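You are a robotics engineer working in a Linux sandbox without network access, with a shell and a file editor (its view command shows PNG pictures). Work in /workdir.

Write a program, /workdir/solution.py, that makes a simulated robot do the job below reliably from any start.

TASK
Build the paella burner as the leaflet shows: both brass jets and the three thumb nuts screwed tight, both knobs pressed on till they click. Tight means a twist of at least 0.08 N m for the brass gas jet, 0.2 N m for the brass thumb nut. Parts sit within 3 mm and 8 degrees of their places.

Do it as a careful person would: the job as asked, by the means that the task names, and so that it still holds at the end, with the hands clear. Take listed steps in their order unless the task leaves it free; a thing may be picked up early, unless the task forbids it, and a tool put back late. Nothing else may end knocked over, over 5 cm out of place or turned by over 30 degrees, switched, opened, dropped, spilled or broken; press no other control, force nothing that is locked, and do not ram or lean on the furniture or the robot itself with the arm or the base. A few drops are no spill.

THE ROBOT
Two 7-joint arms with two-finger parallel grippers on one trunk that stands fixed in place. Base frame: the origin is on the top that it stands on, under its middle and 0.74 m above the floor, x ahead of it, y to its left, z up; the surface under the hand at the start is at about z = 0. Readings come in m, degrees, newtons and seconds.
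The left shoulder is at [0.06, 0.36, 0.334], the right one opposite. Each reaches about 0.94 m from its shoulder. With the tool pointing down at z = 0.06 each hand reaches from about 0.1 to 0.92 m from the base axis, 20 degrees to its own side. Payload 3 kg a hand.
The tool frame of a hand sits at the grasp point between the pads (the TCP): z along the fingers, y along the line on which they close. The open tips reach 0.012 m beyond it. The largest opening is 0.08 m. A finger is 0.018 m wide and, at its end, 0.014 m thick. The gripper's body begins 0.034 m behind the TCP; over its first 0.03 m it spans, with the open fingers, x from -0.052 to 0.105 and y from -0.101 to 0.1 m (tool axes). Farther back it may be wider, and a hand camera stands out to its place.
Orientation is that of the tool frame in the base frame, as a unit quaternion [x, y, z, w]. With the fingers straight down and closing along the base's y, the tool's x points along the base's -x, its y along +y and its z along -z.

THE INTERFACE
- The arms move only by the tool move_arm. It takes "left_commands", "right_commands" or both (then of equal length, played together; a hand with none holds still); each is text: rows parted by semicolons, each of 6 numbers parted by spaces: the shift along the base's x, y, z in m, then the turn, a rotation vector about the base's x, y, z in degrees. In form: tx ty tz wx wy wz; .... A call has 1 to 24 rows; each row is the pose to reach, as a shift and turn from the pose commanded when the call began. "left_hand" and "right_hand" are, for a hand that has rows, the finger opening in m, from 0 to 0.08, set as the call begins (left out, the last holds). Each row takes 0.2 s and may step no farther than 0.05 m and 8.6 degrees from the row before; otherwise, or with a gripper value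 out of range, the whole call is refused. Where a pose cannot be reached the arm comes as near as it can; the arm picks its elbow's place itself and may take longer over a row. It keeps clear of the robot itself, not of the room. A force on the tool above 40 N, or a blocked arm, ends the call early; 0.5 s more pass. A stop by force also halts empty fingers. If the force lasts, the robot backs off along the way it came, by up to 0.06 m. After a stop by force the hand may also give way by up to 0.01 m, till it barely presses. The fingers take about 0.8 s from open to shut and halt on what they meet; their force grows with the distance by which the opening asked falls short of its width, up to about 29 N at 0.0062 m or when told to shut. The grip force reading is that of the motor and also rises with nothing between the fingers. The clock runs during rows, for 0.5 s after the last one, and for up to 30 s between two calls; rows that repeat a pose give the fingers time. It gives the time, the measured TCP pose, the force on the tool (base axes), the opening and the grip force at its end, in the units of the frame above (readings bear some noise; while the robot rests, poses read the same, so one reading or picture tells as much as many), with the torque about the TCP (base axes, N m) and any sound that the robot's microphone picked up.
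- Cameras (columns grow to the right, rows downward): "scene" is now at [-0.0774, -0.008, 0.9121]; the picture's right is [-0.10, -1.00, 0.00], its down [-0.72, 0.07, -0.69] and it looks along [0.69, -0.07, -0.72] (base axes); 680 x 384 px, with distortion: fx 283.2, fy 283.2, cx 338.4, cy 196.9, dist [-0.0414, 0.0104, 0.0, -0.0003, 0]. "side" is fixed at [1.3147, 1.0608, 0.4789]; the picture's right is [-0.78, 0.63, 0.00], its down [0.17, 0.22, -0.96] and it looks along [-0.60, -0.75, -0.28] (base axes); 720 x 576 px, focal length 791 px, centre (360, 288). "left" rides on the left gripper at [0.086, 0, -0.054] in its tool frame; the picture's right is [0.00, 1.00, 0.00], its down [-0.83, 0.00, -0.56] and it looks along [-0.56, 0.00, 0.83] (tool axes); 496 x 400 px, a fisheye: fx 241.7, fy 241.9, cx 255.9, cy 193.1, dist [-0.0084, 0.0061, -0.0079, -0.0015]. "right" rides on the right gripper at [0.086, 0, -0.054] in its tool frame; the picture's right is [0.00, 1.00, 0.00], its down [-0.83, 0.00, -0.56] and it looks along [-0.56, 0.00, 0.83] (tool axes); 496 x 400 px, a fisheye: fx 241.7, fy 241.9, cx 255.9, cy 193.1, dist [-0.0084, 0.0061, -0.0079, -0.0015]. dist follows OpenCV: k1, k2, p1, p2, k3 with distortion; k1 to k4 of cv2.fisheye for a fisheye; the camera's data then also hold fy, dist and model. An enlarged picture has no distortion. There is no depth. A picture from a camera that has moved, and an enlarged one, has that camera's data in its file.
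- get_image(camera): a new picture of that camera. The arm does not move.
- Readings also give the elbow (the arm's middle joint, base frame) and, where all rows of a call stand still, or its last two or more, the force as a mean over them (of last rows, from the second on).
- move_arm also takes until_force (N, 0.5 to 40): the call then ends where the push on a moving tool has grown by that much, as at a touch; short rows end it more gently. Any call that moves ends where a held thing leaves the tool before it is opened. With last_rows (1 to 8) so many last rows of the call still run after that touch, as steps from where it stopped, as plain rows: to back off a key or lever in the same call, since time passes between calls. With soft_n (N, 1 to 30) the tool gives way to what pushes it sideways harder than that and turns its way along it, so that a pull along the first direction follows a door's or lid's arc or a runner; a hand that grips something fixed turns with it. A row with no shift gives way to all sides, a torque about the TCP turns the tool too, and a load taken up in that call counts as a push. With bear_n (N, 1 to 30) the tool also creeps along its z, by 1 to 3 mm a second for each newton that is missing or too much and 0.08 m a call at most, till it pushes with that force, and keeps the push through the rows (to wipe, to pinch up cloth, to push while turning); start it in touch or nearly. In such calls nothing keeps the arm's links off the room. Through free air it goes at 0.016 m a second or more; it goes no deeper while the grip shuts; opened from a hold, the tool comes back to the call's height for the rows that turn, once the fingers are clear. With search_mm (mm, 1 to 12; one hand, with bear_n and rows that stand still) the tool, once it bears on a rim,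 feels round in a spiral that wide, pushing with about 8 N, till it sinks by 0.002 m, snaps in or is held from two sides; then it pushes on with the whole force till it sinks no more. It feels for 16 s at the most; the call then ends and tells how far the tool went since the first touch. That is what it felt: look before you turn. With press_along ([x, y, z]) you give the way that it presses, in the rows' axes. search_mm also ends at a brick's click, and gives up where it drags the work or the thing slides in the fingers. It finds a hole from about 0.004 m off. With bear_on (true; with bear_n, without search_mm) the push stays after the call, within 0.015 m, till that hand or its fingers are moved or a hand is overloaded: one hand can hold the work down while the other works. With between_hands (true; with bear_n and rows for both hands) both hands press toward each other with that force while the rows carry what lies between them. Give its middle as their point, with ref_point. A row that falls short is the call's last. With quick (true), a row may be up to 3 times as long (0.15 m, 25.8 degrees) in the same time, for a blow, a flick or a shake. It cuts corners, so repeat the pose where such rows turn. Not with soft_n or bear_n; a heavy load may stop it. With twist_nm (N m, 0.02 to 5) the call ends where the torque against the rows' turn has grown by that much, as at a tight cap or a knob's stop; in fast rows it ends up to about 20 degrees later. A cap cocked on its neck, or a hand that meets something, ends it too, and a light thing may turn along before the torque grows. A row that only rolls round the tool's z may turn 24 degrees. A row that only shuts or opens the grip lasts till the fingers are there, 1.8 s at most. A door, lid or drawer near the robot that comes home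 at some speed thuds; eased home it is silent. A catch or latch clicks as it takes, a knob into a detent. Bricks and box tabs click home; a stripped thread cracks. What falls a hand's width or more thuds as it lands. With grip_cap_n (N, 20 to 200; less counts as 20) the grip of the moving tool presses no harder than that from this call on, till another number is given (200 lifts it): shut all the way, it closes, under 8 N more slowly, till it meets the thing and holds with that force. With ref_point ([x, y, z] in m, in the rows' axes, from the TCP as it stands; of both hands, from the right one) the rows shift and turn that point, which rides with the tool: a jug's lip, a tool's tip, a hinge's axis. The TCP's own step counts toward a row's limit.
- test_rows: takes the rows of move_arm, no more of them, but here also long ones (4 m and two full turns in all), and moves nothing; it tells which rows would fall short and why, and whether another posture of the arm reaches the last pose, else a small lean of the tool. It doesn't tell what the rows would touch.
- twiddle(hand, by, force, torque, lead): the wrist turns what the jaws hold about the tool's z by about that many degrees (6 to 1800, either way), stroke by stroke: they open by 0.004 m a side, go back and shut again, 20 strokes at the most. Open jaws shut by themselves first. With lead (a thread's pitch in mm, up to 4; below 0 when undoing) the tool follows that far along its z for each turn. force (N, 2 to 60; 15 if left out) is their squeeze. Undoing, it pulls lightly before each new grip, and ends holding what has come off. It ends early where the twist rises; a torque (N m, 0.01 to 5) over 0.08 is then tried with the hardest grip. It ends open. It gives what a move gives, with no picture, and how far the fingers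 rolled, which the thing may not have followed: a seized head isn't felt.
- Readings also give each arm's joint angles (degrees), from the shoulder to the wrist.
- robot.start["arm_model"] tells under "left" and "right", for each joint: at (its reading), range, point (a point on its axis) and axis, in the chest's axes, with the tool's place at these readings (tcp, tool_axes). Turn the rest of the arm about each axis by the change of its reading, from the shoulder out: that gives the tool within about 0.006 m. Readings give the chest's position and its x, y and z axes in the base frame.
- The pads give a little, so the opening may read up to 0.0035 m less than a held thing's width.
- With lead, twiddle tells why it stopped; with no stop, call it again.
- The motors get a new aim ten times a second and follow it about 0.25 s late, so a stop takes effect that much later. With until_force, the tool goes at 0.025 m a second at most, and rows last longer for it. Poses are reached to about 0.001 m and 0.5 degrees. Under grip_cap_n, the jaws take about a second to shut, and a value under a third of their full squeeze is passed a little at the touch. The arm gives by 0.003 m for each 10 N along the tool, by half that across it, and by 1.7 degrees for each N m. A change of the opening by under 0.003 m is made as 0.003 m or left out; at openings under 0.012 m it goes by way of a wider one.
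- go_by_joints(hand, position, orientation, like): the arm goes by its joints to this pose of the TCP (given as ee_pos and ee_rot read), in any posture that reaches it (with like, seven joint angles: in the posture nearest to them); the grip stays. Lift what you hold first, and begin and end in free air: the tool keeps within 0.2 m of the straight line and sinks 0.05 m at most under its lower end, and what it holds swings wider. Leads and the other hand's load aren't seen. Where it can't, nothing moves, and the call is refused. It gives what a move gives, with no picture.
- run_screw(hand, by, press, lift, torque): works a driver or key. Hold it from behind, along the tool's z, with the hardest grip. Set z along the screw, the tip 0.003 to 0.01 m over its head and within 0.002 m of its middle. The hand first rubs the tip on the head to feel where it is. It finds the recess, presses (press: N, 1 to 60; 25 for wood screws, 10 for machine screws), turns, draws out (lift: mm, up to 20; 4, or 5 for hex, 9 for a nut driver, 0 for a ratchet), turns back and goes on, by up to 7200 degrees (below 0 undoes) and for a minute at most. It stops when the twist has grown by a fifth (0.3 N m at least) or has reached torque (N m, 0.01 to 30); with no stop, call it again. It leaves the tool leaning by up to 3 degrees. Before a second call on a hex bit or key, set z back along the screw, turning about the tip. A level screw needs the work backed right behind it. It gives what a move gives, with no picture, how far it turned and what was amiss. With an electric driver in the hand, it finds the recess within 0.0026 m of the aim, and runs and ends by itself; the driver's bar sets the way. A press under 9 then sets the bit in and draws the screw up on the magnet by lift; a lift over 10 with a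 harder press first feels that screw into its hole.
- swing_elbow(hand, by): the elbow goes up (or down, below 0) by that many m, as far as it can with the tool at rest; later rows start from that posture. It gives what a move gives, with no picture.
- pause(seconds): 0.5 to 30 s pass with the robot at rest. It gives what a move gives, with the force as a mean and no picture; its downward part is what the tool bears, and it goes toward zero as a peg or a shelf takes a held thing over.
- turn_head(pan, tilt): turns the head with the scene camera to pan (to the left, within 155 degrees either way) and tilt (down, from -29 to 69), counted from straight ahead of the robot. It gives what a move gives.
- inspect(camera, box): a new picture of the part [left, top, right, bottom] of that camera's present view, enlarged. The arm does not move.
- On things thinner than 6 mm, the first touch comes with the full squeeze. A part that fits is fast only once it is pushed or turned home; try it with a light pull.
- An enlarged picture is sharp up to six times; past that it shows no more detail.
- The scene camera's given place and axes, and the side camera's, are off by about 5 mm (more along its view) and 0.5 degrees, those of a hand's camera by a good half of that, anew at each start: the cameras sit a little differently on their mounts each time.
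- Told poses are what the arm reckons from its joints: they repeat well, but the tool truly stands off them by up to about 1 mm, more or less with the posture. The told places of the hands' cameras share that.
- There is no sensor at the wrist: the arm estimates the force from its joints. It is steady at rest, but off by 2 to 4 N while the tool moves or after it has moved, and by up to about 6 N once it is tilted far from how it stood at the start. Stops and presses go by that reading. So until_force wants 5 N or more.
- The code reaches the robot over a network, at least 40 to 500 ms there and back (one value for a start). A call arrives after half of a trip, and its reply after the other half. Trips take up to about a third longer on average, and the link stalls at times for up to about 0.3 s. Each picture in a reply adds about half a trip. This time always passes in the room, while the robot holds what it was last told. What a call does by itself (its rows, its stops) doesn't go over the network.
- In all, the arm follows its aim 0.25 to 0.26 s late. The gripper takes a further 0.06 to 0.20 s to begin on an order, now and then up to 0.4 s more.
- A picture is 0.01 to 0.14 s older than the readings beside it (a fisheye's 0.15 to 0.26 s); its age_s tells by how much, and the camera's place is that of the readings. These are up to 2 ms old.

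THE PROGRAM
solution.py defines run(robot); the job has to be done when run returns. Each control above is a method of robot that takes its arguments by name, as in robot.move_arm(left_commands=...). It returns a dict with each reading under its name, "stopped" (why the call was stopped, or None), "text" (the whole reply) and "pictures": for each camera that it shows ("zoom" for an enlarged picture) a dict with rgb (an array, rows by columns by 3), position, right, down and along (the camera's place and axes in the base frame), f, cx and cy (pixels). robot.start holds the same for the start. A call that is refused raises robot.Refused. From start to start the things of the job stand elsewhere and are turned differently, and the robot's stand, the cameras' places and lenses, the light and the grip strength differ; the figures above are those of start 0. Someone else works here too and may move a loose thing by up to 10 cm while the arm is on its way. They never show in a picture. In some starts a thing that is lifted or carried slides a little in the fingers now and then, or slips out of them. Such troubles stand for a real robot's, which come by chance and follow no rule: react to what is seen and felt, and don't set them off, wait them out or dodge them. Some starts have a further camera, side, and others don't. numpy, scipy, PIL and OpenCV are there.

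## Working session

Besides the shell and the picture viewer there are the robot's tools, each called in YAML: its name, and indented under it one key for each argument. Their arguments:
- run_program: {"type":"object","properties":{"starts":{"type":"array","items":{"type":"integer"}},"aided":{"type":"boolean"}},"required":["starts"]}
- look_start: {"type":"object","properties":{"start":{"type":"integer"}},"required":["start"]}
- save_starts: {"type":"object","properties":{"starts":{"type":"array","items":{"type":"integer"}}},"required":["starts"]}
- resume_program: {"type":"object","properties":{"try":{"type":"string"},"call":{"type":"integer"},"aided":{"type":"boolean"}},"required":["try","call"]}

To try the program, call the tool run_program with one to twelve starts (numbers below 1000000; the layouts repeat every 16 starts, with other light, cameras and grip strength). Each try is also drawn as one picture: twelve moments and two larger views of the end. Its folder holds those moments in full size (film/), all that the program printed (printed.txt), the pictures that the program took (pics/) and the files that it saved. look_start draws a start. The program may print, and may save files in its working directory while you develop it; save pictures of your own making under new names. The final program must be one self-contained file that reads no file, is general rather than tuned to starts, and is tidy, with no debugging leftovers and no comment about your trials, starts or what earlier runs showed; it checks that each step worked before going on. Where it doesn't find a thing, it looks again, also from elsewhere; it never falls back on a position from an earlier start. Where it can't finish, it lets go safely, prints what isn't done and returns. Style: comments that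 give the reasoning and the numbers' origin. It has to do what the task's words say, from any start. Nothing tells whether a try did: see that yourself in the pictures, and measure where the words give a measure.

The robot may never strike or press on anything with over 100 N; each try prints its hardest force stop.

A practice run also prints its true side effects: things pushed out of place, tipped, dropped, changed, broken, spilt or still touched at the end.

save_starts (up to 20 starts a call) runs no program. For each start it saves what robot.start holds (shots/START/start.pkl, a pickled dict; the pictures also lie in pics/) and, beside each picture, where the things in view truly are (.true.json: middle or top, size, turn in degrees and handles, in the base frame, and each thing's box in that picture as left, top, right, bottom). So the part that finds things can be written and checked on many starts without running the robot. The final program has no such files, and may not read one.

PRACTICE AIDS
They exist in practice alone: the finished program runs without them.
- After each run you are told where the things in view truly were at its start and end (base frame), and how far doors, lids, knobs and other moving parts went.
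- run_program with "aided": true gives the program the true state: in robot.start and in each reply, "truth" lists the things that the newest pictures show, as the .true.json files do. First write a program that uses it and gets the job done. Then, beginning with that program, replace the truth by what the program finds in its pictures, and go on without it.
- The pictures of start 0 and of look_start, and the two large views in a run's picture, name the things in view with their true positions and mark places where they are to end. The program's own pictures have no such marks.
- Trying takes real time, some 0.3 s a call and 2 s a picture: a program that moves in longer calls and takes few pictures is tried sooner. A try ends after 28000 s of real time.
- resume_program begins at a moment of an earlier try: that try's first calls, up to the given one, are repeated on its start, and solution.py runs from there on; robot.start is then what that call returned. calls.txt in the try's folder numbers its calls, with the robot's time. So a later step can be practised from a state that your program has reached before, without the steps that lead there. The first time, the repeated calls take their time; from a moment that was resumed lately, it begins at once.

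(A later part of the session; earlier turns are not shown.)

```bash
cd /workdir/src; cat d_job.py | head -520
```

```text
# -------------------------------------------------------------------------------------- the job

TALLEST = 101       # the top of a mounted pan rest
TRAY = 4            # the height of a tray's floor
HOVER = 35          # from this far above its grasp the hand sees a part well and touches nothing
# The share of an outline that lies on edges is 0.7 or more for a thing in plain view, and up to
# 0.55 for a look-alike. Where the thing is known to be, less will do.
PLAIN, SURE, GOOD = 0.73, 0.62, 0.42
# The base stands in the middle of the table, which is 1110 wide and begins, beyond the leaflet,
# at x = 345. Views down on these spots, whose y counts from the base, cover it.
STATIONS = np.array([(x, y) for y in (0, -200, 200, -400, 400) for x in (450, 630)])
# Where the hands meet: in easy reach of both, and so high that a level palm clears everything.
MEETING = (520, 0, 270)
# The leaflet stands on an easel whose foot ends before x = 335 and which leans back by 30 degrees.
EASEL = np.array([(335 - 0.58 * z, y, z) for z in range(0, 270, 10) for y in range(-450, 400, 10)])


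@dataclass(eq=False)
class Part:
    kind: Kind
    pose: np.ndarray            # on the table; in the hand's or the base's frame if held or built
    view: View = None           # the last view from above that showed it
    quality: float = 1

    @property
    def middle(self):
        return apply(self.pose, self.kind.shape.middle)

    @property
    def cloud(self):
        return apply(self.pose, self.kind.shape.cloud)

    @property
    def stance(self):
        return max(self.kind.stances, key=lambda stance: stance[2, :3] @ self.pose[2, :3])

    @property
    def fallen(self):
        return self.stance is not self.kind.stances[0]

    @property
    def grasps(self):
        return self.kind.holds if self.fallen else self.kind.grasps


@dataclass
class Plan:
    merit: float
    arm: Arm
    part: Part
    grasp: Grasp
    target: np.ndarray          # in the base's frame
    seat: int = None            # None where the part is only set down on the way
    onward: Grasp = None        # by which the other hand is to take a fallen part over
    fastened: bool = False
    doubted: bool = False       # a look for it on its seat has failed once

    @property
    def gripped(self):
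        """Whether the shut fingers stand as far apart as they should; the pads give by 3.5 mm."""
        return max(self.grasp.width - 4, 0.5) < self.arm.opening < self.grasp.width + 2.5


def best_of(plans):
    return max(filter(None, plans), key=lambda plan: plan.merit, default=None)


def misfit(kind, pose, goal):
    """How far the feet and the top are from where they belong."""
    points = np.array([*kind.feet, (0, 0, 2 * kind.shape.middle[2])])
    return norm(apply(pose, points) - apply(goal, points), axis=1).max()


def meeting(arm, hold, grasp):
    """The part's pose at which the two hands on it lean alike, each toward its own side."""
    first, second = hold.pose[:3, 2], grasp.pose[:3, 2]
    side = arm.sign * (first - second) / norm(first - second)
    up = first + second - 0.01 * arm.sign * hold.pose[:3, 1]    # the last is for opposed hands
    ahead = np.cross(side, up) / norm(np.cross(side, up))
    pose = frame(MEETING)
    pose[:3, :3] = ahead, side, np.cross(ahead, side)
    return pose @ frame(-hold.pose[:3, 3])


def shy(kind, grasp):
    """Where a hand takes a part over. A round one is short, so it gets less of it than usual."""
    return backed(grasp.pose, 4 * kind.round)


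class Job:
    def __init__(self, robot):
        self.arms = [Arm(robot, 'right'), Arm(robot, 'left')]
        self.base = None
        self.loose, self.built = [], {}         # built is keyed by (kind, seat)
        self.held = None                        # the plan under way, once its part is in the hand
        self.placed = None                      # the same, once the part was left on its seat
        self.hints = []                         # where parts went missing
        self.swept = False                      # all the table was seen since one went missing
        self.floors = []                        # (outline, height) of what is known to be flat
        self.snags = 0                          # since the last part went in
        self.bumps = []                         # where a hand was when it came to one of them
        self.cleared = []                       # parts lifted since then: none is moved aside twice

    # ------------------------------------------------------------------------- what is where

    def bodies(self, but=None):
        """(shape, pose) of everything that stands on the table."""
        poses = [(part, self.base @ part.pose) for part in self.built.values()]
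        poses += [(part, part.pose) for part in self.loose]
        return [(BASE_SHAPE, self.base)] + [(part.kind.rough, pose)
                                            for part, pose in poses if part is not but]

    def cloud(self, near, radius, but=None):
        points = np.concatenate([EASEL] + [apply(pose, shape.cloud)
                                           for shape, pose in self.bodies(but)])
        return points[norm(points[:, :2] - near[:2], axis=1) < radius]

    def open_seats(self, kind):
        return [seat for seat in range(len(kind.seats)) if (kind, seat) not in self.built]

    def missing(self, kind):
        return len(self.open_seats(kind)) - sum(part.kind is kind for part in self.loose)

    @property
    def due(self):
        """The kinds that are still to go in."""
        return [kind for kind in KINDS if self.open_seats(kind)]

    @property
    def lacking(self):
        """The kinds with parts at unknown places; the large first, as they mimic the small."""
        return sorted(filter(self.missing, KINDS), key=lambda kind: -kind.shape.radius)

    @property
    def centre(self):
        """The y of the table's middle."""
        return 0 if self.base is None else self.base[1, 3]

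    def holds(self, arm):
        return self.held is not None and self.held.arm is arm

    def nearer_arm(self, spot):
        return min(self.arms, key=lambda arm: norm(arm.shoulder - spot[:2]))

    # ------------------------------------------------------------------------- getting about

    def rise(self, arm):
        """Lifts the hand straight up till its load is above everything; gives that height."""
        load = self.held.part.cloud if self.holds(arm) else np.zeros((1, 3))
        height = TALLEST + 17 + max(12, -(load @ arm.aim[2, :3]).min())
        if arm.aim[2, 3] < height - 2:
            arm.move(raised(arm.aim, height - arm.aim[2, 3]), step=25)
        return height

    def park(self, arm):
        """Takes the hand out of the other's way, but not into the room beyond the table."""
        y = arm.shoulder[1] if self.base is None else self.centre + 500 * arm.sign
        # Any nearer to the shoulder, the elbow would have to swing out.
        home = frame((620, y, 400), -45 * arm.sign)
        if norm((arm.aim - home)[:3, 3]) > 10:
            self.rise(arm)
            if arm.play(arm.line(home, 45)):
                raise Snag(f'the {arm.side} hand was stopped on its way out')
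            if arm.twist > 40 or norm((arm.pose - home)[:3, 3]) > 8:
                arm.straighten(home)

    def travel(self, arm, goal, opening=None):
        """Up, across and down to the goal, with the other hand out of the way."""
        self.park(self.arms[arm is self.arms[0]])
        if norm((goal - arm.aim)[:2, 3]) > 5 or abs(arm.swing(arm.aim, goal)) > 5:
            drop = self.rise(arm) - goal[2, 3]
            arm.lift_elbow()
            if arm.twist > 60:
                self.park(arm)                  # a hand-over leaves the arm wound up
            if drop < 2:
                arm.move(goal, settle=True, opening=opening)
                return
            arm.move(raised(goal, drop), opening=opening)
        if goal[2, 3] < arm.aim[2, 3]:
            arm.move(goal, step=5, settle=True, opening=opening, guard=12)
        else:
            arm.move(goal, step=15, settle=True, opening=opening)

    def overlook(self, arm, spot, height, radius, aside=45):
        """A view from above; aside turns the hand from the middle of its last joint's range."""
        out = np.clip(spot[:2], (390, self.centre - 470), (740, self.centre + 470)) - arm.shoulder
        at = arm.shoulder + out * min(1, 740 / norm(out))
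        yaw = np.degrees(np.arctan2(out[1], out[0])) + arm.sign * (aside - 45)
        self.travel(arm, frame((*at, height), yaw), opening=80)
        return arm.look(np.array((*spot[:2], 15)), radius)

    # ------------------------------------------------------------------------ finding things

    @staticmethod
    def candidates(view, shape, colour, stances, spot, radius, step):
        """The poses around the spot that match the view, the best first and no two alike."""
        shifts = np.mgrid[-radius:radius:step, -radius:radius:step, :1].reshape(3, -1).T
        found = []
        for stance in stances:
            pose = frame((*spot[:2], 0)) @ stance
            scores = view.match(shape, pose, shifts, step, colour=colour)
            for _ in range(6):
                best = scores.argmax()
                found.append((scores[best], frame(shifts[best]) @ pose))
                scores[norm(shifts - shifts[best], axis=1) < 12] = 0
        chosen = []
        for score, pose in sorted(found, key=lambda item: -item[0]):
            if score > 0.35 and not any(
                    norm((pose - other)[:3, 3]) < 8 and norm(rotvec(pose @ inv(other))) < 20
                    for other in chosen):
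                chosen.append(pose)
                yield pose

    def find_base(self):
        """Looks where the base was last, or straight ahead, and then all around that."""
        stances = [frame(yaw=yaw) for yaw in range(0, 360, 5)]
        for spot in [(520, 0) if self.base is None else self.base[:2, 3], *STATIONS[:6]]:
            arm = min(self.arms, key=lambda arm: (self.holds(arm), norm(arm.shoulder - spot)))
            view = self.overlook(arm, spot, 320, 260)
            starts = [] if self.base is None else [frame((*self.base[:2, 3], 0), yaw_of(self.base))]
            found = self.candidates(view, BASE_SHAPE, 'blue', stances, spot, 160, 5)
            for pose in itertools.chain(starts, itertools.islice(found, 3)):
                load = [(part.kind.shape, pose @ part.pose) for part in self.built.values()]
                pose, quality = fit(BASE_SHAPE, pose, [view], (5, 5, 3, 0.5, 0.5, 3),
                                    (8, 5, 3, 2, 1), load)
                if (quality or 0) > SURE:
                    self.base = frame((*pose[:2, 3], 0), yaw_of(pose))
                    return
        raise Snag('the base was not found')

    def calibrate(self, arm):
        """Finds how the camera really sits on the hand, from views of the base all round."""
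        views = [self.overlook(arm, self.base[:2, 3], height, radius, aside)
                 for height, radius, aside in ((250, 190, 105), (140, 130, 35), (250, 190, -35),
                                               (140, 130, -105))]
        base, quality = fit(BASE_SHAPE, self.base, views, (5, 5, 0.01, 0.01, 0.01, 2),
                            (8, 5, 3, 2, 1.2, 0.8, 0.8), mount_spread=(3, 3, 3, 0.5, 0.5, 0.5))
        if (quality or 0) < SURE:
            arm.mount[:] = arm.told_mount
            raise Snag(f'the {arm.side} camera could not be calibrated')
        self.base, arm.calibrated = base, True

    def measure_loose(self, kind, pose, views, reach, but=None, rises=(0,), askew=False):
        """Fits a part that rests by itself; None if too little shows, False if it is not there."""
        others = self.bodies(but)
        if askew or pose[2, 2] < np.cos(np.radians(2.5)):
            spread = [4, 4, 4, 6, 6, 6]             # it may lean on a tray's rim or on another part
        else:
            pose, spread = frame(pose[:3, 3], yaw_of(pose)), [3, 3, 2, 0.5, 0.5, 3]
        if kind.round:
            spread[5] = 1e-6
        pose, quality = best_fit(kind.rough, [raised(pose, rise) for rise in rises], views, spread,
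                                 (reach, reach * 0.6, 1.5), others, axes=pose)
        if quality and kind.key:
            pose = truest_twin(kind, pose, views[-1])
        pose, quality = fit(kind.shape, pose, views, spread, (1.5, 1, 0.7), others, axes=pose)
        if quality is None:
            return None
        colour = max(view.colour_shares(kind.shape, pose, kind.colour, others)[1] for view in views)
        return Part(kind, pose, views[-1], quality) if quality > GOOD and colour > 0.4 else False

    def vacant(self, shape, pose):
        """Whether the shape lies on the table, and clear of all that is known."""
        x, y, _ = apply(pose, shape.middle)
        known = cKDTree(self.cloud(pose[:3, 3], 250))
        return (345 < x < 780 and abs(y - self.centre) < 555
                and (known.query(apply(pose, shape.cloud))[0] < 2.5).mean() < 0.1)

    def convincing(self, part, views):
        """Whether a part that was not known shows plainly, in its colour, at a place of its own."""
        kind = part.kind
        shares = [view.colour_shares(kind.shape, part.pose, kind.colour, self.bodies())
                  for view in views]
        # Straight edges are all about, so a part that has them is held to a higher standard.
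        return (part.quality > (SURE if kind.round else PLAIN)
                and self.vacant(kind.rough, part.pose)
                and any(seen > 0.6 and coloured > 0.8 for seen, coloured in shares))

    def detect(self, kind, views, spot, radius):
        """Adds the unknown parts of this kind. Two views also tell how a fallen one lies."""
        thorough, found = len(views) > 1, []
        stances = [raised(stance, TRAY) for stance in kind.stances]
        # One that was dropped over the base may be perched there, a little higher than its seat.
        stances.append(raised(kind.stances[0], kind.seats[0][2, 3] + kind.entry / 2))
        for stance in stances if thorough else stances[:1]:
            alike = abs(stance[2, 2]) > 0.99 and (kind.round or kind.rough is not kind.shape)
            turned = [frame(yaw=yaw_of(self.base) + yaw) @ stance
                      for yaw in range(0, 360, 360 if alike else 5)]
            for view in views:
                poses = self.candidates(view, kind.rough, kind.colour, turned, spot, radius, 2.5)
                for pose in itertools.islice((p for p in poses if self.vacant(kind.rough, p)), 10):
                    found.append(self.measure_loose(kind, pose, views, 6 if thorough else 3.5,
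                                                    askew=thorough))
        # In doubt, a part stands upright.
        for part in sorted(filter(None, found), key=lambda part: 0.05 * part.fallen - part.quality):
            if self.missing(kind) and self.convincing(part, views):
                self.loose.append(part)

    def miss(self, spot):
        self.hints.append(spot[:2])
        self.swept = False

    def forget(self, part):
        self.loose.remove(part)
        self.miss(part.middle)

    def survey(self, arm, spot, height=220, radius=150, asides=(45,)):
        """Looks down on the spot: checks the known parts there, and seeks the missing ones."""
        views = [self.overlook(arm, spot, height, radius, aside) for aside in asides]
        for part in list(self.loose):
            showing = [view for view in views if view.shows(part.middle, margin=20)]
            seen = showing and self.measure_loose(part.kind, part.pose, showing, 3, but=part)
            if seen:
                part.pose, part.view = seen.pose, seen.view
            elif seen is False:
                self.forget(part)
        for kind in self.lacking:
            self.detect(kind, views, spot, radius * 1.2)

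    def find_parts(self, kind):
        """Looks where parts went missing and then all over; again, if none of this kind is left."""
        both, stations = (-90, 45), STATIONS + (0, self.centre)
        hints, self.hints = self.hints, []
        for spot in hints[::-1][:3]:
            if self.lacking:
                self.survey(self.nearer_arm(spot), spot, asides=both)
        for spot in stations:
            if self.lacking and not self.swept:
                self.survey(self.nearer_arm(spot), spot)
        for spot in stations:
            if self.missing(kind) == len(self.open_seats(kind)):
                self.survey(self.nearer_arm(spot), spot, asides=both)
        self.swept = True
        if not self.floors:
            # The table is bare around the disc, where both hands reach it. A tray is convex, so
            # it is flat all over the hull of the parts that lie on it.
            self.floors = [(ConvexHull(oblong(145, 145, 0, self.base[:3, 3])[:, :2]), 0)]
            for sign in (-1, 1):
                side = [part.cloud[:, :2] for part in self.loose
                        if sign * apply(inv(self.base), part.middle)[1] > 0]
                self.floors += [(ConvexHull(np.concatenate(side)), TRAY)] if side else []

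    # ------------------------------------------------------------------------------ planning

    def rate(self, arm, part, pose):
        """For each grasp on the part at this pose, the hand's least margin to things and limits."""
        kind = part.kind
        watch = apply(pose, kind.shape.middle)
        cloud = self.cloud(watch, 130 + kind.shape.radius, part)
        floor = min(TRAY, apply(pose, kind.shape.corners)[:, 2].min())
        merits = []
        for grasp in part.grasps:
            hand = pose @ grasp.pose
            merit = min(arm.ease(hand), 7, 35 - norm(lean_of(hand)))
            if merit > 0 and (hand_cloud(grasp.width) @ hand[2, :3]).min() + hand[2, 3] < floor + 1:
                merit = 0
            if merit > 0:
                merit = min(merit, clearance(hand, grasp, cloud) - 1)
            if merit > 0:
                # It counts for half where something tall stands between the camera and the part,
                # and for a third each time that a hand has come to grief there.
                eye = (backed(hand, HOVER) @ arm.mount)[:3, 3]
                way = (watch - eye) / norm(watch - eye)
                ahead = cloud[(cloud - watch) @ way < -20]
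                blind = norm(np.cross(ahead - eye, way), axis=1).min(initial=99) < 8
                bumps = sum(norm((bump - hand)[:2, 3]) < 12 and abs(bump[:3, 1] @ hand[:3, 1]) > 0.9
                            for bump in self.bumps)
                merit *= (1 - abs(arm.wrist(hand)[2]) / 2000) / 2 ** blind / 3 ** bumps
            merits.append(merit)
        return np.array(merits)

    def pair(self, arm, part, goal, seat=None):
        """The best way for the arm to take the part to the goal, a pose on the table."""
        kind, grasps = part.kind, part.grasps
        if self.held:
            taking = np.array([7.0 * (self.holds(arm) and grasp is self.held.grasp)
                               for grasp in grasps])
        else:
            taking = self.rate(arm, part, part.pose)
        if seat is not None:
            taking *= [grasp.firm for grasp in grasps]
        if taking.max() <= 0:
            return None
        placing = self.rate(arm, part, goal)
        if kind.screws and seat is not None:
            # The hand needs room to turn it by 60 degrees from there.
            placing = np.min([np.roll(placing, k) for k in range(7)], axis=0)
        i, j = np.indices((len(taking), len(placing)))
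        least = np.minimum(taking[i], placing[j])
        merits = (least > 0) * (least + (taking[i] + placing[j]) / 20)
        if kind.round and not part.fallen:
            merits *= 10 * (i - j) % kind.symmetry == 0
        else:
            merits *= (i == j) * (1 - i // 2 / 20)      # the first grasps are the best balanced
        i, j = np.unravel_index(merits.argmax(), merits.shape)
        if merits[i, j] <= 0:
            return None
        target = inv(self.base) @ goal @ grasps[j].pose @ inv(grasps[i].pose)
        # All else being equal, the hand on the part's own side does it.
        return Plan(merits[i, j] * (1.15 if arm is self.nearer_arm(part.middle) else 1), arm, part,
                    grasps[i], target, seat)

    def righting_plan(self, part):
        """One hand takes a fallen part as it lies, and the other takes it over by its top."""
        kind, plans = part.kind, []
        for arm, other in (self.arms, self.arms[::-1]):
            for hold, taking in zip(kind.holds, self.rate(arm, part, part.pose)):
                cloud = apply(hold.pose, hand_cloud(hold.width))
                for grasp in kind.grasps if taking > 0 else ():
                    pose = meeting(arm, hold, grasp)
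                    room = min(clearance(shy(kind, grasp), grasp, cloud) - 1, 7,
                               arm.ease(pose @ hold.pose) / 3, other.ease(pose @ grasp.pose) / 3)
                    if room > 0:
                        plans.append(Plan(room * taking / 7 * (1 if grasp.firm else 0.7), arm, part,
                                          hold, inv(self.base) @ part.pose, onward=grasp))
        return best_of(plans)

    def direct_plan(self, parts):
        """The best way to bring one of these parts to the first seat in reach, or to right one."""
        kind = parts[0].kind
        for seat in self.open_seats(kind):
            plan = best_of(self.pair(arm, part, self.base @ kind.seats[seat], seat)
                           for part in parts for arm in self.arms if not part.fallen)
            if plan:
                return plan
        return best_of(self.righting_plan(part) for part in parts if part.fallen and not self.held)

    def berths(self, part):
        """Free poses for the part, spread over the floors; first those far from things and rims."""
        kind, found, chosen = part.kind, [], []
        around = cKDTree(np.vstack([self.cloud(self.base[:2, 3], 900, part)[:, :2]]
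                                   + [bump[:2, 3] for bump in self.bumps]))
        for outline, height in self.floors:
            (x0, y0), (x1, y1) = outline.min_bound, outline.max_bound
            grid = np.mgrid[x0:x1:10, y0:y1:10].reshape(2, -1).T
            normals, offsets = outline.equations[:, :2], outline.equations[:, 2]
            for yaw in range(0, 360, 360 if kind.round and not part.fallen else 45):
                pose = frame((0, 0, height), yaw_of(self.base) + yaw) @ part.stance
                points = apply(pose, kind.shape.cloud)[:, :2]
                points = points[np.unique(np.round(points / 6), axis=0, return_index=True)[1]]
                insets = -(grid @ normals.T + (points @ normals.T).max(0) + offsets).max(1)
                # The hull ends at the parts, some way inside the rim: 6 mm more is still flat.
                spots, insets = grid[insets > -6], insets[insets > -6]
                rooms = around.query(spots[:, None] + points)[0].min(1)
                found += [(min(room, 70) + min(inset, 30), yaw, spot, pose)
                          for room, inset, spot in zip(rooms, insets, spots) if room > 8]
        for _, yaw, spot, pose in sorted(found, key=lambda berth: -berth[0]):
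            if all(yaw != other or norm(spot - there) > 50 for other, there in chosen):
                chosen.append((yaw, spot))
                yield frame((*spot, 0)) @ pose

    def shift_plan(self, part, worth=lambda goal: 7):
        """A good way to set the part down at a berth; worth gives a berth's own merit."""
        best = None
        for goal in self.berths(part):
            plan = best_of(self.pair(arm, part, goal) for arm in self.arms)
            if plan:
                plan.merit = min(plan.merit, worth(goal))
                best = best_of((best, plan)) if plan.merit > 0 else best
            if best and best.merit > 2.5:
                break
        return best

    def detour_plan(self, part):
        """A way to set the part down where a hand can take it on to its seat."""
        def onward(pose):
            held, start = self.held, part.pose
            self.held, part.pose = None, pose
            plan = self.direct_plan([part])
            self.held, part.pose = held, start
            return plan.merit if plan else 0

        return self.shift_plan(part, onward)

    def clearing_plan(self, part):
        """Moves away one of the fewest neighbours that keep the hands from the part."""
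        loose = self.loose
        near = sorted((other for other in loose if other not in (part, *self.cleared)),
                      key=lambda other: norm(other.cloud - part.middle, axis=1).min())[:5]

        def room(crowd=(), moved=()):
            self.loose = [other for other in loose if other not in crowd] + list(moved)
            merit = max(self.rate(arm, part, part.pose).max() for arm in self.arms)
            self.loose = loose
            return merit

        needed, enough = max(room(), 0) + 1.5, []
        for crowd in (crowd for k in (1, 2, 3) for crowd in itertools.combinations(near, k)):
            if any(fewer <= set(crowd) for fewer in enough) or room(crowd) < needed:
                continue
            enough.append(set(crowd))
            for other in crowd:
                plan = self.shift_plan(
                    other, lambda goal: room(crowd, [Part(other.kind, goal)]) - needed)
                if plan:
                    return plan
        return None

    def plan(self, parts):
        plan = self.direct_plan(parts)
        # Where no hand can do it in one go, the part is first set down at a better spot.
        for part in parts:
            plan = plan or self.detour_plan(part)
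        for part in parts:
            plan = plan or self.clearing_plan(part)
        return plan

    # ------------------------------------------------------------------------------ handling

    def choose(self, kind):
        """The plan for the next part of this kind, by what is known of the table."""
        self.find_parts(kind)
        parts = [part for part in self.loose if part.kind is kind]
        if not parts:
            self.snags += 3                     # another search of the whole table promises little
            raise Snag(f'no {kind.name} was found')
        plan = self.plan(parts)
        if not plan:
```

```bash
cd /workdir/src; sed -n 520,885p d_job.py
```

```text
        if not plan:
            self.drag(max(parts, key=lambda part: (part.fallen, self.way_out(part)[0])))
            for part in parts:
                self.forget(part)
            raise Snag(f'no hand could take a {kind.name} as it lay')
        return plan

    def fetch(self, kind):
        plan = self.choose(kind)
        # Somebody may have moved things since they were last seen.
        self.survey(plan.arm, plan.part.middle, 190, 125, (-90, 45) if plan.part.fallen else (45,))
        plan = self.choose(kind)
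        self.pick(plan)
        self.cleared.append(plan.part)

    def way_out(self, part):
        """The shift by 45 mm that takes the part farthest from things and rims, and its merit."""
        around, points = cKDTree(self.cloud(part.middle, 900, part)[:, :2]), part.cloud[:, :2]

        def merit(shift):
            there = points + shift[:2]
            inset = max(-(there @ outline.equations[:, :2].T + outline.equations[:, 2]).max()
                        for outline, _ in self.floors)
            return min(around.query(there)[0].min(), 30) + min(inset, 0)

        return max(((merit(shift / 3) + merit(shift), shift)
                    for shift in (polar(45, a) for a in range(0, 360, 20))), key=lambda way: way[0])

    def drag(self, part):
        """The last resort: the shut fingertips bear on the part and draw it toward free floor."""
        shift, cloud = self.way_out(part)[1], self.cloud(part.middle, 200, part)
        spot = (part.middle + shift * min(part.kind.shape.radius, 60) / 180)[:2]
        top = part.cloud[norm(part.cloud[:, :2] - spot, axis=1) < 14, 2].max(initial=0)

        def room(way):
            arm, hand = way
            return min(arm.ease(hand), *(clearance(end, Grasp(hand, 0), cloud)
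                                         for end in (hand, frame(shift) @ hand)))

        hands = [frame((*spot, top + 12), yaw) for yaw in range(0, 360, 20)]
        arm, hand = max(itertools.product(self.arms, hands), key=room)
        if top and room((arm, hand)) > 1:
            self.travel(arm, raised(hand, 15), opening=0)
            if arm.feel(raised(hand, -12), 6):
                arm.play(arm.line(frame(shift) @ arm.aim, 2.5), bear_n=10)
                arm.aim = arm.pose
            self.rise(arm)

    def pick(self, plan):
        arm, part, kind = plan.arm, plan.part, plan.part.kind
        self.travel(arm, backed(part.pose @ plan.grasp.pose, HOVER), opening=plan.grasp.wide)
        # Together with the view from above, this one gives the height too.
        views = [part.view] if part.view and part.view.mount is arm.mount else []
        views.append(arm.look(part.middle, kind.shape.radius + 10))
        measure = functools.partial(self.measure_loose, kind, views=views[-1:], reach=3, but=part,
                                    rises=(0, 2, -2, 4, -4))
        seen = measure(part.pose)
        if kind.round:
            # From afar its ends look alike. From here, the wrong end fits worse by about 0.2.
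            flipped = measure(part.pose @ frame(2 * kind.shape.middle, 0, (180, 0, 0)))
            if flipped and flipped.quality > 0.1 + (seen.quality if seen else SURE):
                part.pose = flipped.pose
                raise Snag(f'the {kind.name} lies the other way round')
        seen = seen and self.measure_loose(kind, seen.pose, views, 1.5, part)
        if not seen:
            self.forget(part)
            raise Snag(f'the {kind.name} is no longer where it was seen')
        part.pose = seen.pose
        self.take(plan, part.pose @ plan.grasp.pose, part.pose)
        self.loose.remove(part)
        arm.move(raised(arm.aim, 15), step=5)

    def take(self, plan, hand, pose):
        """Goes straight in to that pose of the hand, and grips the part, which is at the other."""
        arm, part = plan.arm, plan.part
        arm.move(backed(hand, 25), step=5, guard=12)
        arm.move(hand, step=4, settle=True, guard=10)
        arm.grip(0)
        if not plan.gripped:
            raise Snag(f'the fingers closed to {arm.opening:.1f} mm on the {part.kind.name}')
        part.pose = inv(arm.pose) @ pose
        part.pose[1, 3] -= (part.pose @ plan.grasp.pose)[1, 3]     # the pads have centred it
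        self.held, arm.heard = plan, ''

    def hand_over(self):
        """Passes a fallen part to the other hand, which then holds it the right way up."""
        old = self.held
        giver, part, kind, grasp = old.arm, old.part, old.part.kind, old.onward
        taker = self.arms[giver is self.arms[0]]
        self.travel(giver, meeting(giver, old.grasp, grasp) @ old.grasp.pose)
        taker.move(backed(giver.pose @ part.pose @ grasp.pose, 130), opening=grasp.wide)
        views = []
        for distance in (110, HOVER + 10):
            taker.move(backed(giver.pose @ part.pose @ grasp.pose, distance), step=15, settle=True)
            views.append(taker.look(apply(giver.pose, part.middle), kind.shape.radius + 12))
            self.measure_held(views, giver.pose, [(gripper_shape(giver.opening), giver.pose)])
        # If no better place turns up, it is stood up where it lay.
        spot = apply(self.base @ old.target, kind.shape.middle)[:2]
        plan = Plan(0, taker, part, grasp, inv(self.base) @ frame((*spot, TRAY)) @ kind.stances[0])
        pose = giver.pose @ part.pose
        self.take(plan, pose @ shy(kind, grasp), pose)
        self.draw_back()
        if self.held:
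            self.held = (self.direct_plan([part]) or self.detour_plan(part)
                         or self.shift_plan(part) or plan)

    def set_down(self):
        plan = self.held
        arm, part = plan.arm, plan.part
        down = self.base @ plan.target @ inv(part.pose)
        self.travel(arm, raised(down, 25))
        arm.feel(raised(down, -10), 6, step=2.5)
        arm.grip(plan.grasp.wide)
        part.pose, part.view = self.base @ plan.target, None
        self.loose.append(part)
        self.held = None

    @staticmethod
    def look_at_seat(arm, kind, goal, lift):
        """A wide and a close view of a part that hangs lift above its goal."""
        middle = apply(raised(goal, lift / 2), kind.shape.middle)
        feet = apply(raised(goal, lift / 2 + 8), np.array(kind.feet))
        local = apply(inv(arm.pose @ arm.mount), feet)
        foot = feet[np.argmax(local[:, 2] / norm(local, axis=1))]
        return [arm.look(middle, max(80, kind.shape.radius + 15)), arm.look(foot, 24 + lift / 3)]

    def measure_base(self, views, load):
        others = self.bodies()[1:] + [load]
        base, quality = fit(BASE_SHAPE, frame((*self.base[:2, 3], 0), yaw_of(self.base)), views,
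                            (3, 3, 1, 0.1, 0.1, 1), (5, 3, 1.8, 1, 0.7), others)
        if (quality or 0) < GOOD:
            raise Snag('the base is not where it was')
        self.base = base

    def measure_held(self, views, hand, others=()):
        part, kind, firm = self.held.part, self.held.part.kind, self.held.grasp.firm
        # It lies flat against the pads, but may have slid down or swung between them, and three
        # times as far if it is held off its middle.
        starts = [nudged(hand @ part.pose, (0, 0, -slide, 0, swing, 0), hand)
                  for swing in (0, 5, -5, 10, -10) for slide in (0, 3, 6, 9)]
        give = 1 if firm else 3
        refit = functools.partial(
            best_fit, kind.shape, views=views, others=others, axes=hand,
            spread=(0.7 * give, 0.5, 2, 2, 3 * give, 1e-6 if kind.round else 2),
            reaches=(4, 2.5, 1.5, 1, 0.7, 0.6)[firm:])
        pose, quality = refit(starts)
        if kind.key and quality < 0.92:
            twin, better = refit([truest_twin(kind, pose, views[0])])
            if better > quality + 0.04:
                pose, quality = twin, better
        if quality < SURE:
            raise Snag(f'the {kind.name} is not seen in the hand')
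        part.pose = inv(hand) @ pose

    def line_up(self):
        """Brings the held part right over its seat. Gives the hand's pose with the part seated."""
        plan = self.held
        arm, part, kind = plan.arm, plan.part, plan.part.kind
        lift = kind.entry + 10
        self.travel(arm, raised(self.base @ plan.target @ inv(part.pose), lift))
        for _ in range(4):
            if not plan.gripped:
                raise Snag(f'the {kind.name} has left its place between the fingers')
            views = self.look_at_seat(arm, kind, self.base @ plan.target, lift)
            self.measure_held(views, views[0].hand)
            self.measure_base(views, (kind.shape, views[0].hand @ part.pose))
            goal = self.base @ plan.target
            seated = goal @ inv(part.pose) @ inv(views[0].hand) @ arm.pose
            if misfit(kind, views[0].hand @ part.pose, raised(goal, lift)) < 4:
                return seated
            arm.move(raised(seated, lift), step=5, settle=True, guard=12)
        raise Snag(f'the {kind.name} does not stay still over its seat')

    def insert(self):
        """Lowers the held part onto its seat, and lets go."""
        plan = self.held
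        arm, kind = plan.arm, plan.part.kind
        seated = self.line_up()
        arm.move(raised(seated, kind.entry + 3), step=3, settle=True, guard=8)
        arm.feel(raised(seated, -1.5), 6)
        if (arm.pose - seated)[2, 3] > kind.catch + 2 and plan.gripped:
            # It stands on the rim of its hole or on the tip of its pin.
            arm.play([arm.aim] * 2, bear_n=8, search_mm=3)
            arm.aim = arm.pose
        aside, gap = norm((arm.pose - seated)[:2, 3]), (arm.pose - seated)[2, 3]
        if gap > kind.catch + 2 or aside > 3.2:
            raise Snag(f'the {kind.name} stopped {gap:.1f} mm above its seat, {aside:.1f} mm aside')
        arm.grip(plan.grasp.wide)
        self.held, self.placed = None, plan

    def secure(self):
        """Looks at the part that was left on its seat, and fastens it or counts it as built."""
        plan = self.placed
        arm, kind = plan.arm, plan.part.kind
        hand = self.base @ plan.target @ plan.grasp.pose
        self.travel(arm, raised(hand, HOVER + 20 * plan.doubted), opening=plan.grasp.wide)
        views = self.look_at_seat(arm, kind, self.base @ plan.target, 0)
        self.measure_base(views, (kind.shape, self.base @ plan.target))
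        goal = self.base @ plan.target
        heights = [0 if plan.fastened else kind.catch, 0, kind.entry / 2, kind.entry]
        pose, quality = best_fit(kind.shape, [raised(goal, height) for height in heights], views,
                                 (1, 1, 3, 2, 2, 1e-6 if kind.round else 2), (3, 2, 1.2, 0.8, 0.6),
                                 self.bodies())
        gap = np.clip((pose - goal)[2, 3], 0, kind.catch)
        if quality < GOOD or misfit(kind, pose, raised(goal, gap)) > 2.8:
            if plan.doubted:
                self.placed = None
                self.miss(pose[:3, 3])
                if quality > GOOD:
                    self.loose.append(Part(kind, pose))
            plan.doubted = True
            raise Snag(f'the {kind.name} is not seen in its place')
        # Without the click, a knob is only taken to be home if it is well below its catch.
        if not kind.catch or plan.fastened and gap < (1.5 if kind.screws or arm.clicked else 0.6):
            self.built[kind, plan.seat] = Part(kind, plan.target)
            self.placed, self.snags, self.bumps, self.cleared = None, 0, [], []
            print(f'Fitted: {kind.name}, {misfit(kind, pose, goal):.1f} mm from its place.')
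        else:
            self.snags += plan.fastened
            (self.screw if kind.screws else self.press)(plan, gap)
            plan.fastened = True

    def screw(self, plan, gap):
        """Turns a part down its thread, in strokes as long as the room around it allows."""
        arm, kind = plan.arm, plan.part.kind
        seated = self.base @ plan.target @ plan.grasp.pose
        middle = seated[:3, 3]
        cloud = self.cloud(middle, 150)

        def free(yaw):
            hand = frame(middle, yaw)
            return arm.ease(hand) > 0 and clearance(hand, plan.grasp, cloud) > 1.5

        # The plan has left room for 60 degrees.
        first = yaw_of(seated)
        last = first - 50
        while first - last < 230 and free(last - 5) and free(last - 10):
            last -= 5
        while first - last < 230 and free(first + 5) and free(first + 10):
            first += 5
        arm.move(raised(seated, gap), step=4, guard=10)
        lead = (first - last) / 360                 # a stroke's way down a thread of 1 mm pitch
        # The wrist's estimate of the twist drifts by 0.1 N m, too much to go by. But the rim has
        # corners, and these spread the jaws only if the part stands fast against the hardest grip.
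        # One more stroke then passes the peak, of about 0.2 N m on a jet and 0.4 N m on a nut:
        # twice what the task asks.
        fast = False
        for height in np.arange(gap, -3, -lead):
            start = middle + (0, 0, max(height, 0))
            arm.move(frame(start, first))
            arm.grip(0)
            if not plan.gripped:
                raise Snag(f'the {kind.name} has come off its thread')
            widths = [arm.opening]
            for share in [1] if fast or height > 0 else np.arange(1, 10) / 9:
                sunk = start - (0, 0, share * (lead + 0.3))
                arm.move(frame(sunk, first + share * (last - first)))
                widths.append(arm.opening)
            arm.grip(plan.grasp.wide)
            if fast:
                arm.move(seated)
                return
            fast = height <= 0 and (widths - np.minimum.accumulate(widths)).max() > 0.25
        raise Snag(f'the {kind.name} does not get tight')

    def press(self, plan, gap):
        """Presses a knob home with the shut fingertips, harder each time till it clicks."""
        arm = plan.arm
        top = apply(self.base @ plan.target, 2 * plan.part.kind.shape.middle)
        hand = frame(top + (0, 0, 12), yaw_of(arm.aim))
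        arm.grip(0)
        # The arm gives by up to 0.4 mm for each N. A call ends at 40 N, but only 0.25 s later,
        # so the last and faster push gets to the 45 N that the stiffest clip may need.
        for force, step in ((30, 1), (36, 1), (39, 2)):
            arm.move(raised(hand, gap + 4), step=5)
            arm.feel(raised(hand, -4 - 0.5 * force), force, step)
            if arm.clicked:
                break
        arm.move(raised(hand, 15), step=5)

    # ------------------------------------------------------------------------- step by step

    def advance(self):
        """Takes the next step, whichever that is."""
        blind = [arm for arm in self.arms if not arm.calibrated]
        if self.base is None:
            self.find_base()
        elif blind:
            self.calibrate(blind[0])
            # The trays lie to either side of the base.
            self.survey(blind[0], self.base[:2, 3] + (25, 310 * blind[0].sign), 290, 190)
        elif self.placed:
            self.secure()
        elif not self.held:
            self.fetch(self.due[0])
        elif self.held.onward:
            self.hand_over()
        elif self.held.seat is None:
            self.set_down()
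        else:
            self.insert()

    def draw_back(self):
        """Sees what the hands still hold, and takes them out of the work."""
        plan = self.held
        if plan and plan.arm.opening < 0.5:
            self.held = None
            self.miss(plan.arm.pose[:3, 3])
            hand = self.base @ plan.target @ plan.grasp.pose
            if plan.seat is not None and norm((plan.arm.pose - hand)[:2, 3]) < 8:
                self.placed = plan              # it may have dropped right onto its seat
        for arm in sorted(self.arms, key=self.holds):
            if not self.holds(arm):
                if arm.asked == 0:
                    arm.grip(min(arm.opening + 8, 80))
                if norm(lean_of(arm.aim)) > 15:
                    arm.move(backed(arm.aim, 50), step=10)
            self.rise(arm)

    def recover(self):
        # Low down and beside the base, a hand may have met something that is not known of.
        self.bumps += [arm.pose for arm in self.arms
                       if arm.pose[2, 3] < TALLEST and abs(arm.pose[1, 3] - self.centre) > 170]
        self.draw_back()
        if self.held or self.placed or self.snags > 1 or not self.floors:
            self.find_base()
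        plan = self.held
        # A held part gets two more tries in this grasp, and is then put down and taken afresh.
        again = plan and plan.gripped and self.snags % 3
        if plan and not (again and plan.onward):
            self.held = (again and plan.seat is not None and self.direct_plan([plan.part])
                         or self.detour_plan(plan.part) or self.shift_plan(plan.part) or plan)

    def build(self):
        # A part takes three to six steps; the limit ends a round of steps that leads nowhere.
        troubled = False
        for _ in range(250):
            if not self.due or self.snags > 8:
                break
            try:
                self.recover() if troubled else self.advance()
                troubled = False
            except Snag as snag:
                print(f'Trying again: {snag}.')
                troubled = True
                self.snags += 1

    def finish(self):
        """Puts down what is still held, takes the hands clear and tells what is left undone."""
        try:
            self.draw_back()
            if self.held:
                self.held = self.shift_plan(self.held.part) or self.held
                self.set_down()
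            for arm in self.arms:
                self.park(arm)
        except Snag as snag:
            print(f'The hands are not clear: {snag}.')
        undone = [f'{len(self.open_seats(kind))} x {kind.name}' for kind in self.due]
        print('Not done: ' + ', '.join(undone) if undone else 'The burner is built.')


def run(robot):
    job = Job(robot)
    job.build()
    job.finish()
```

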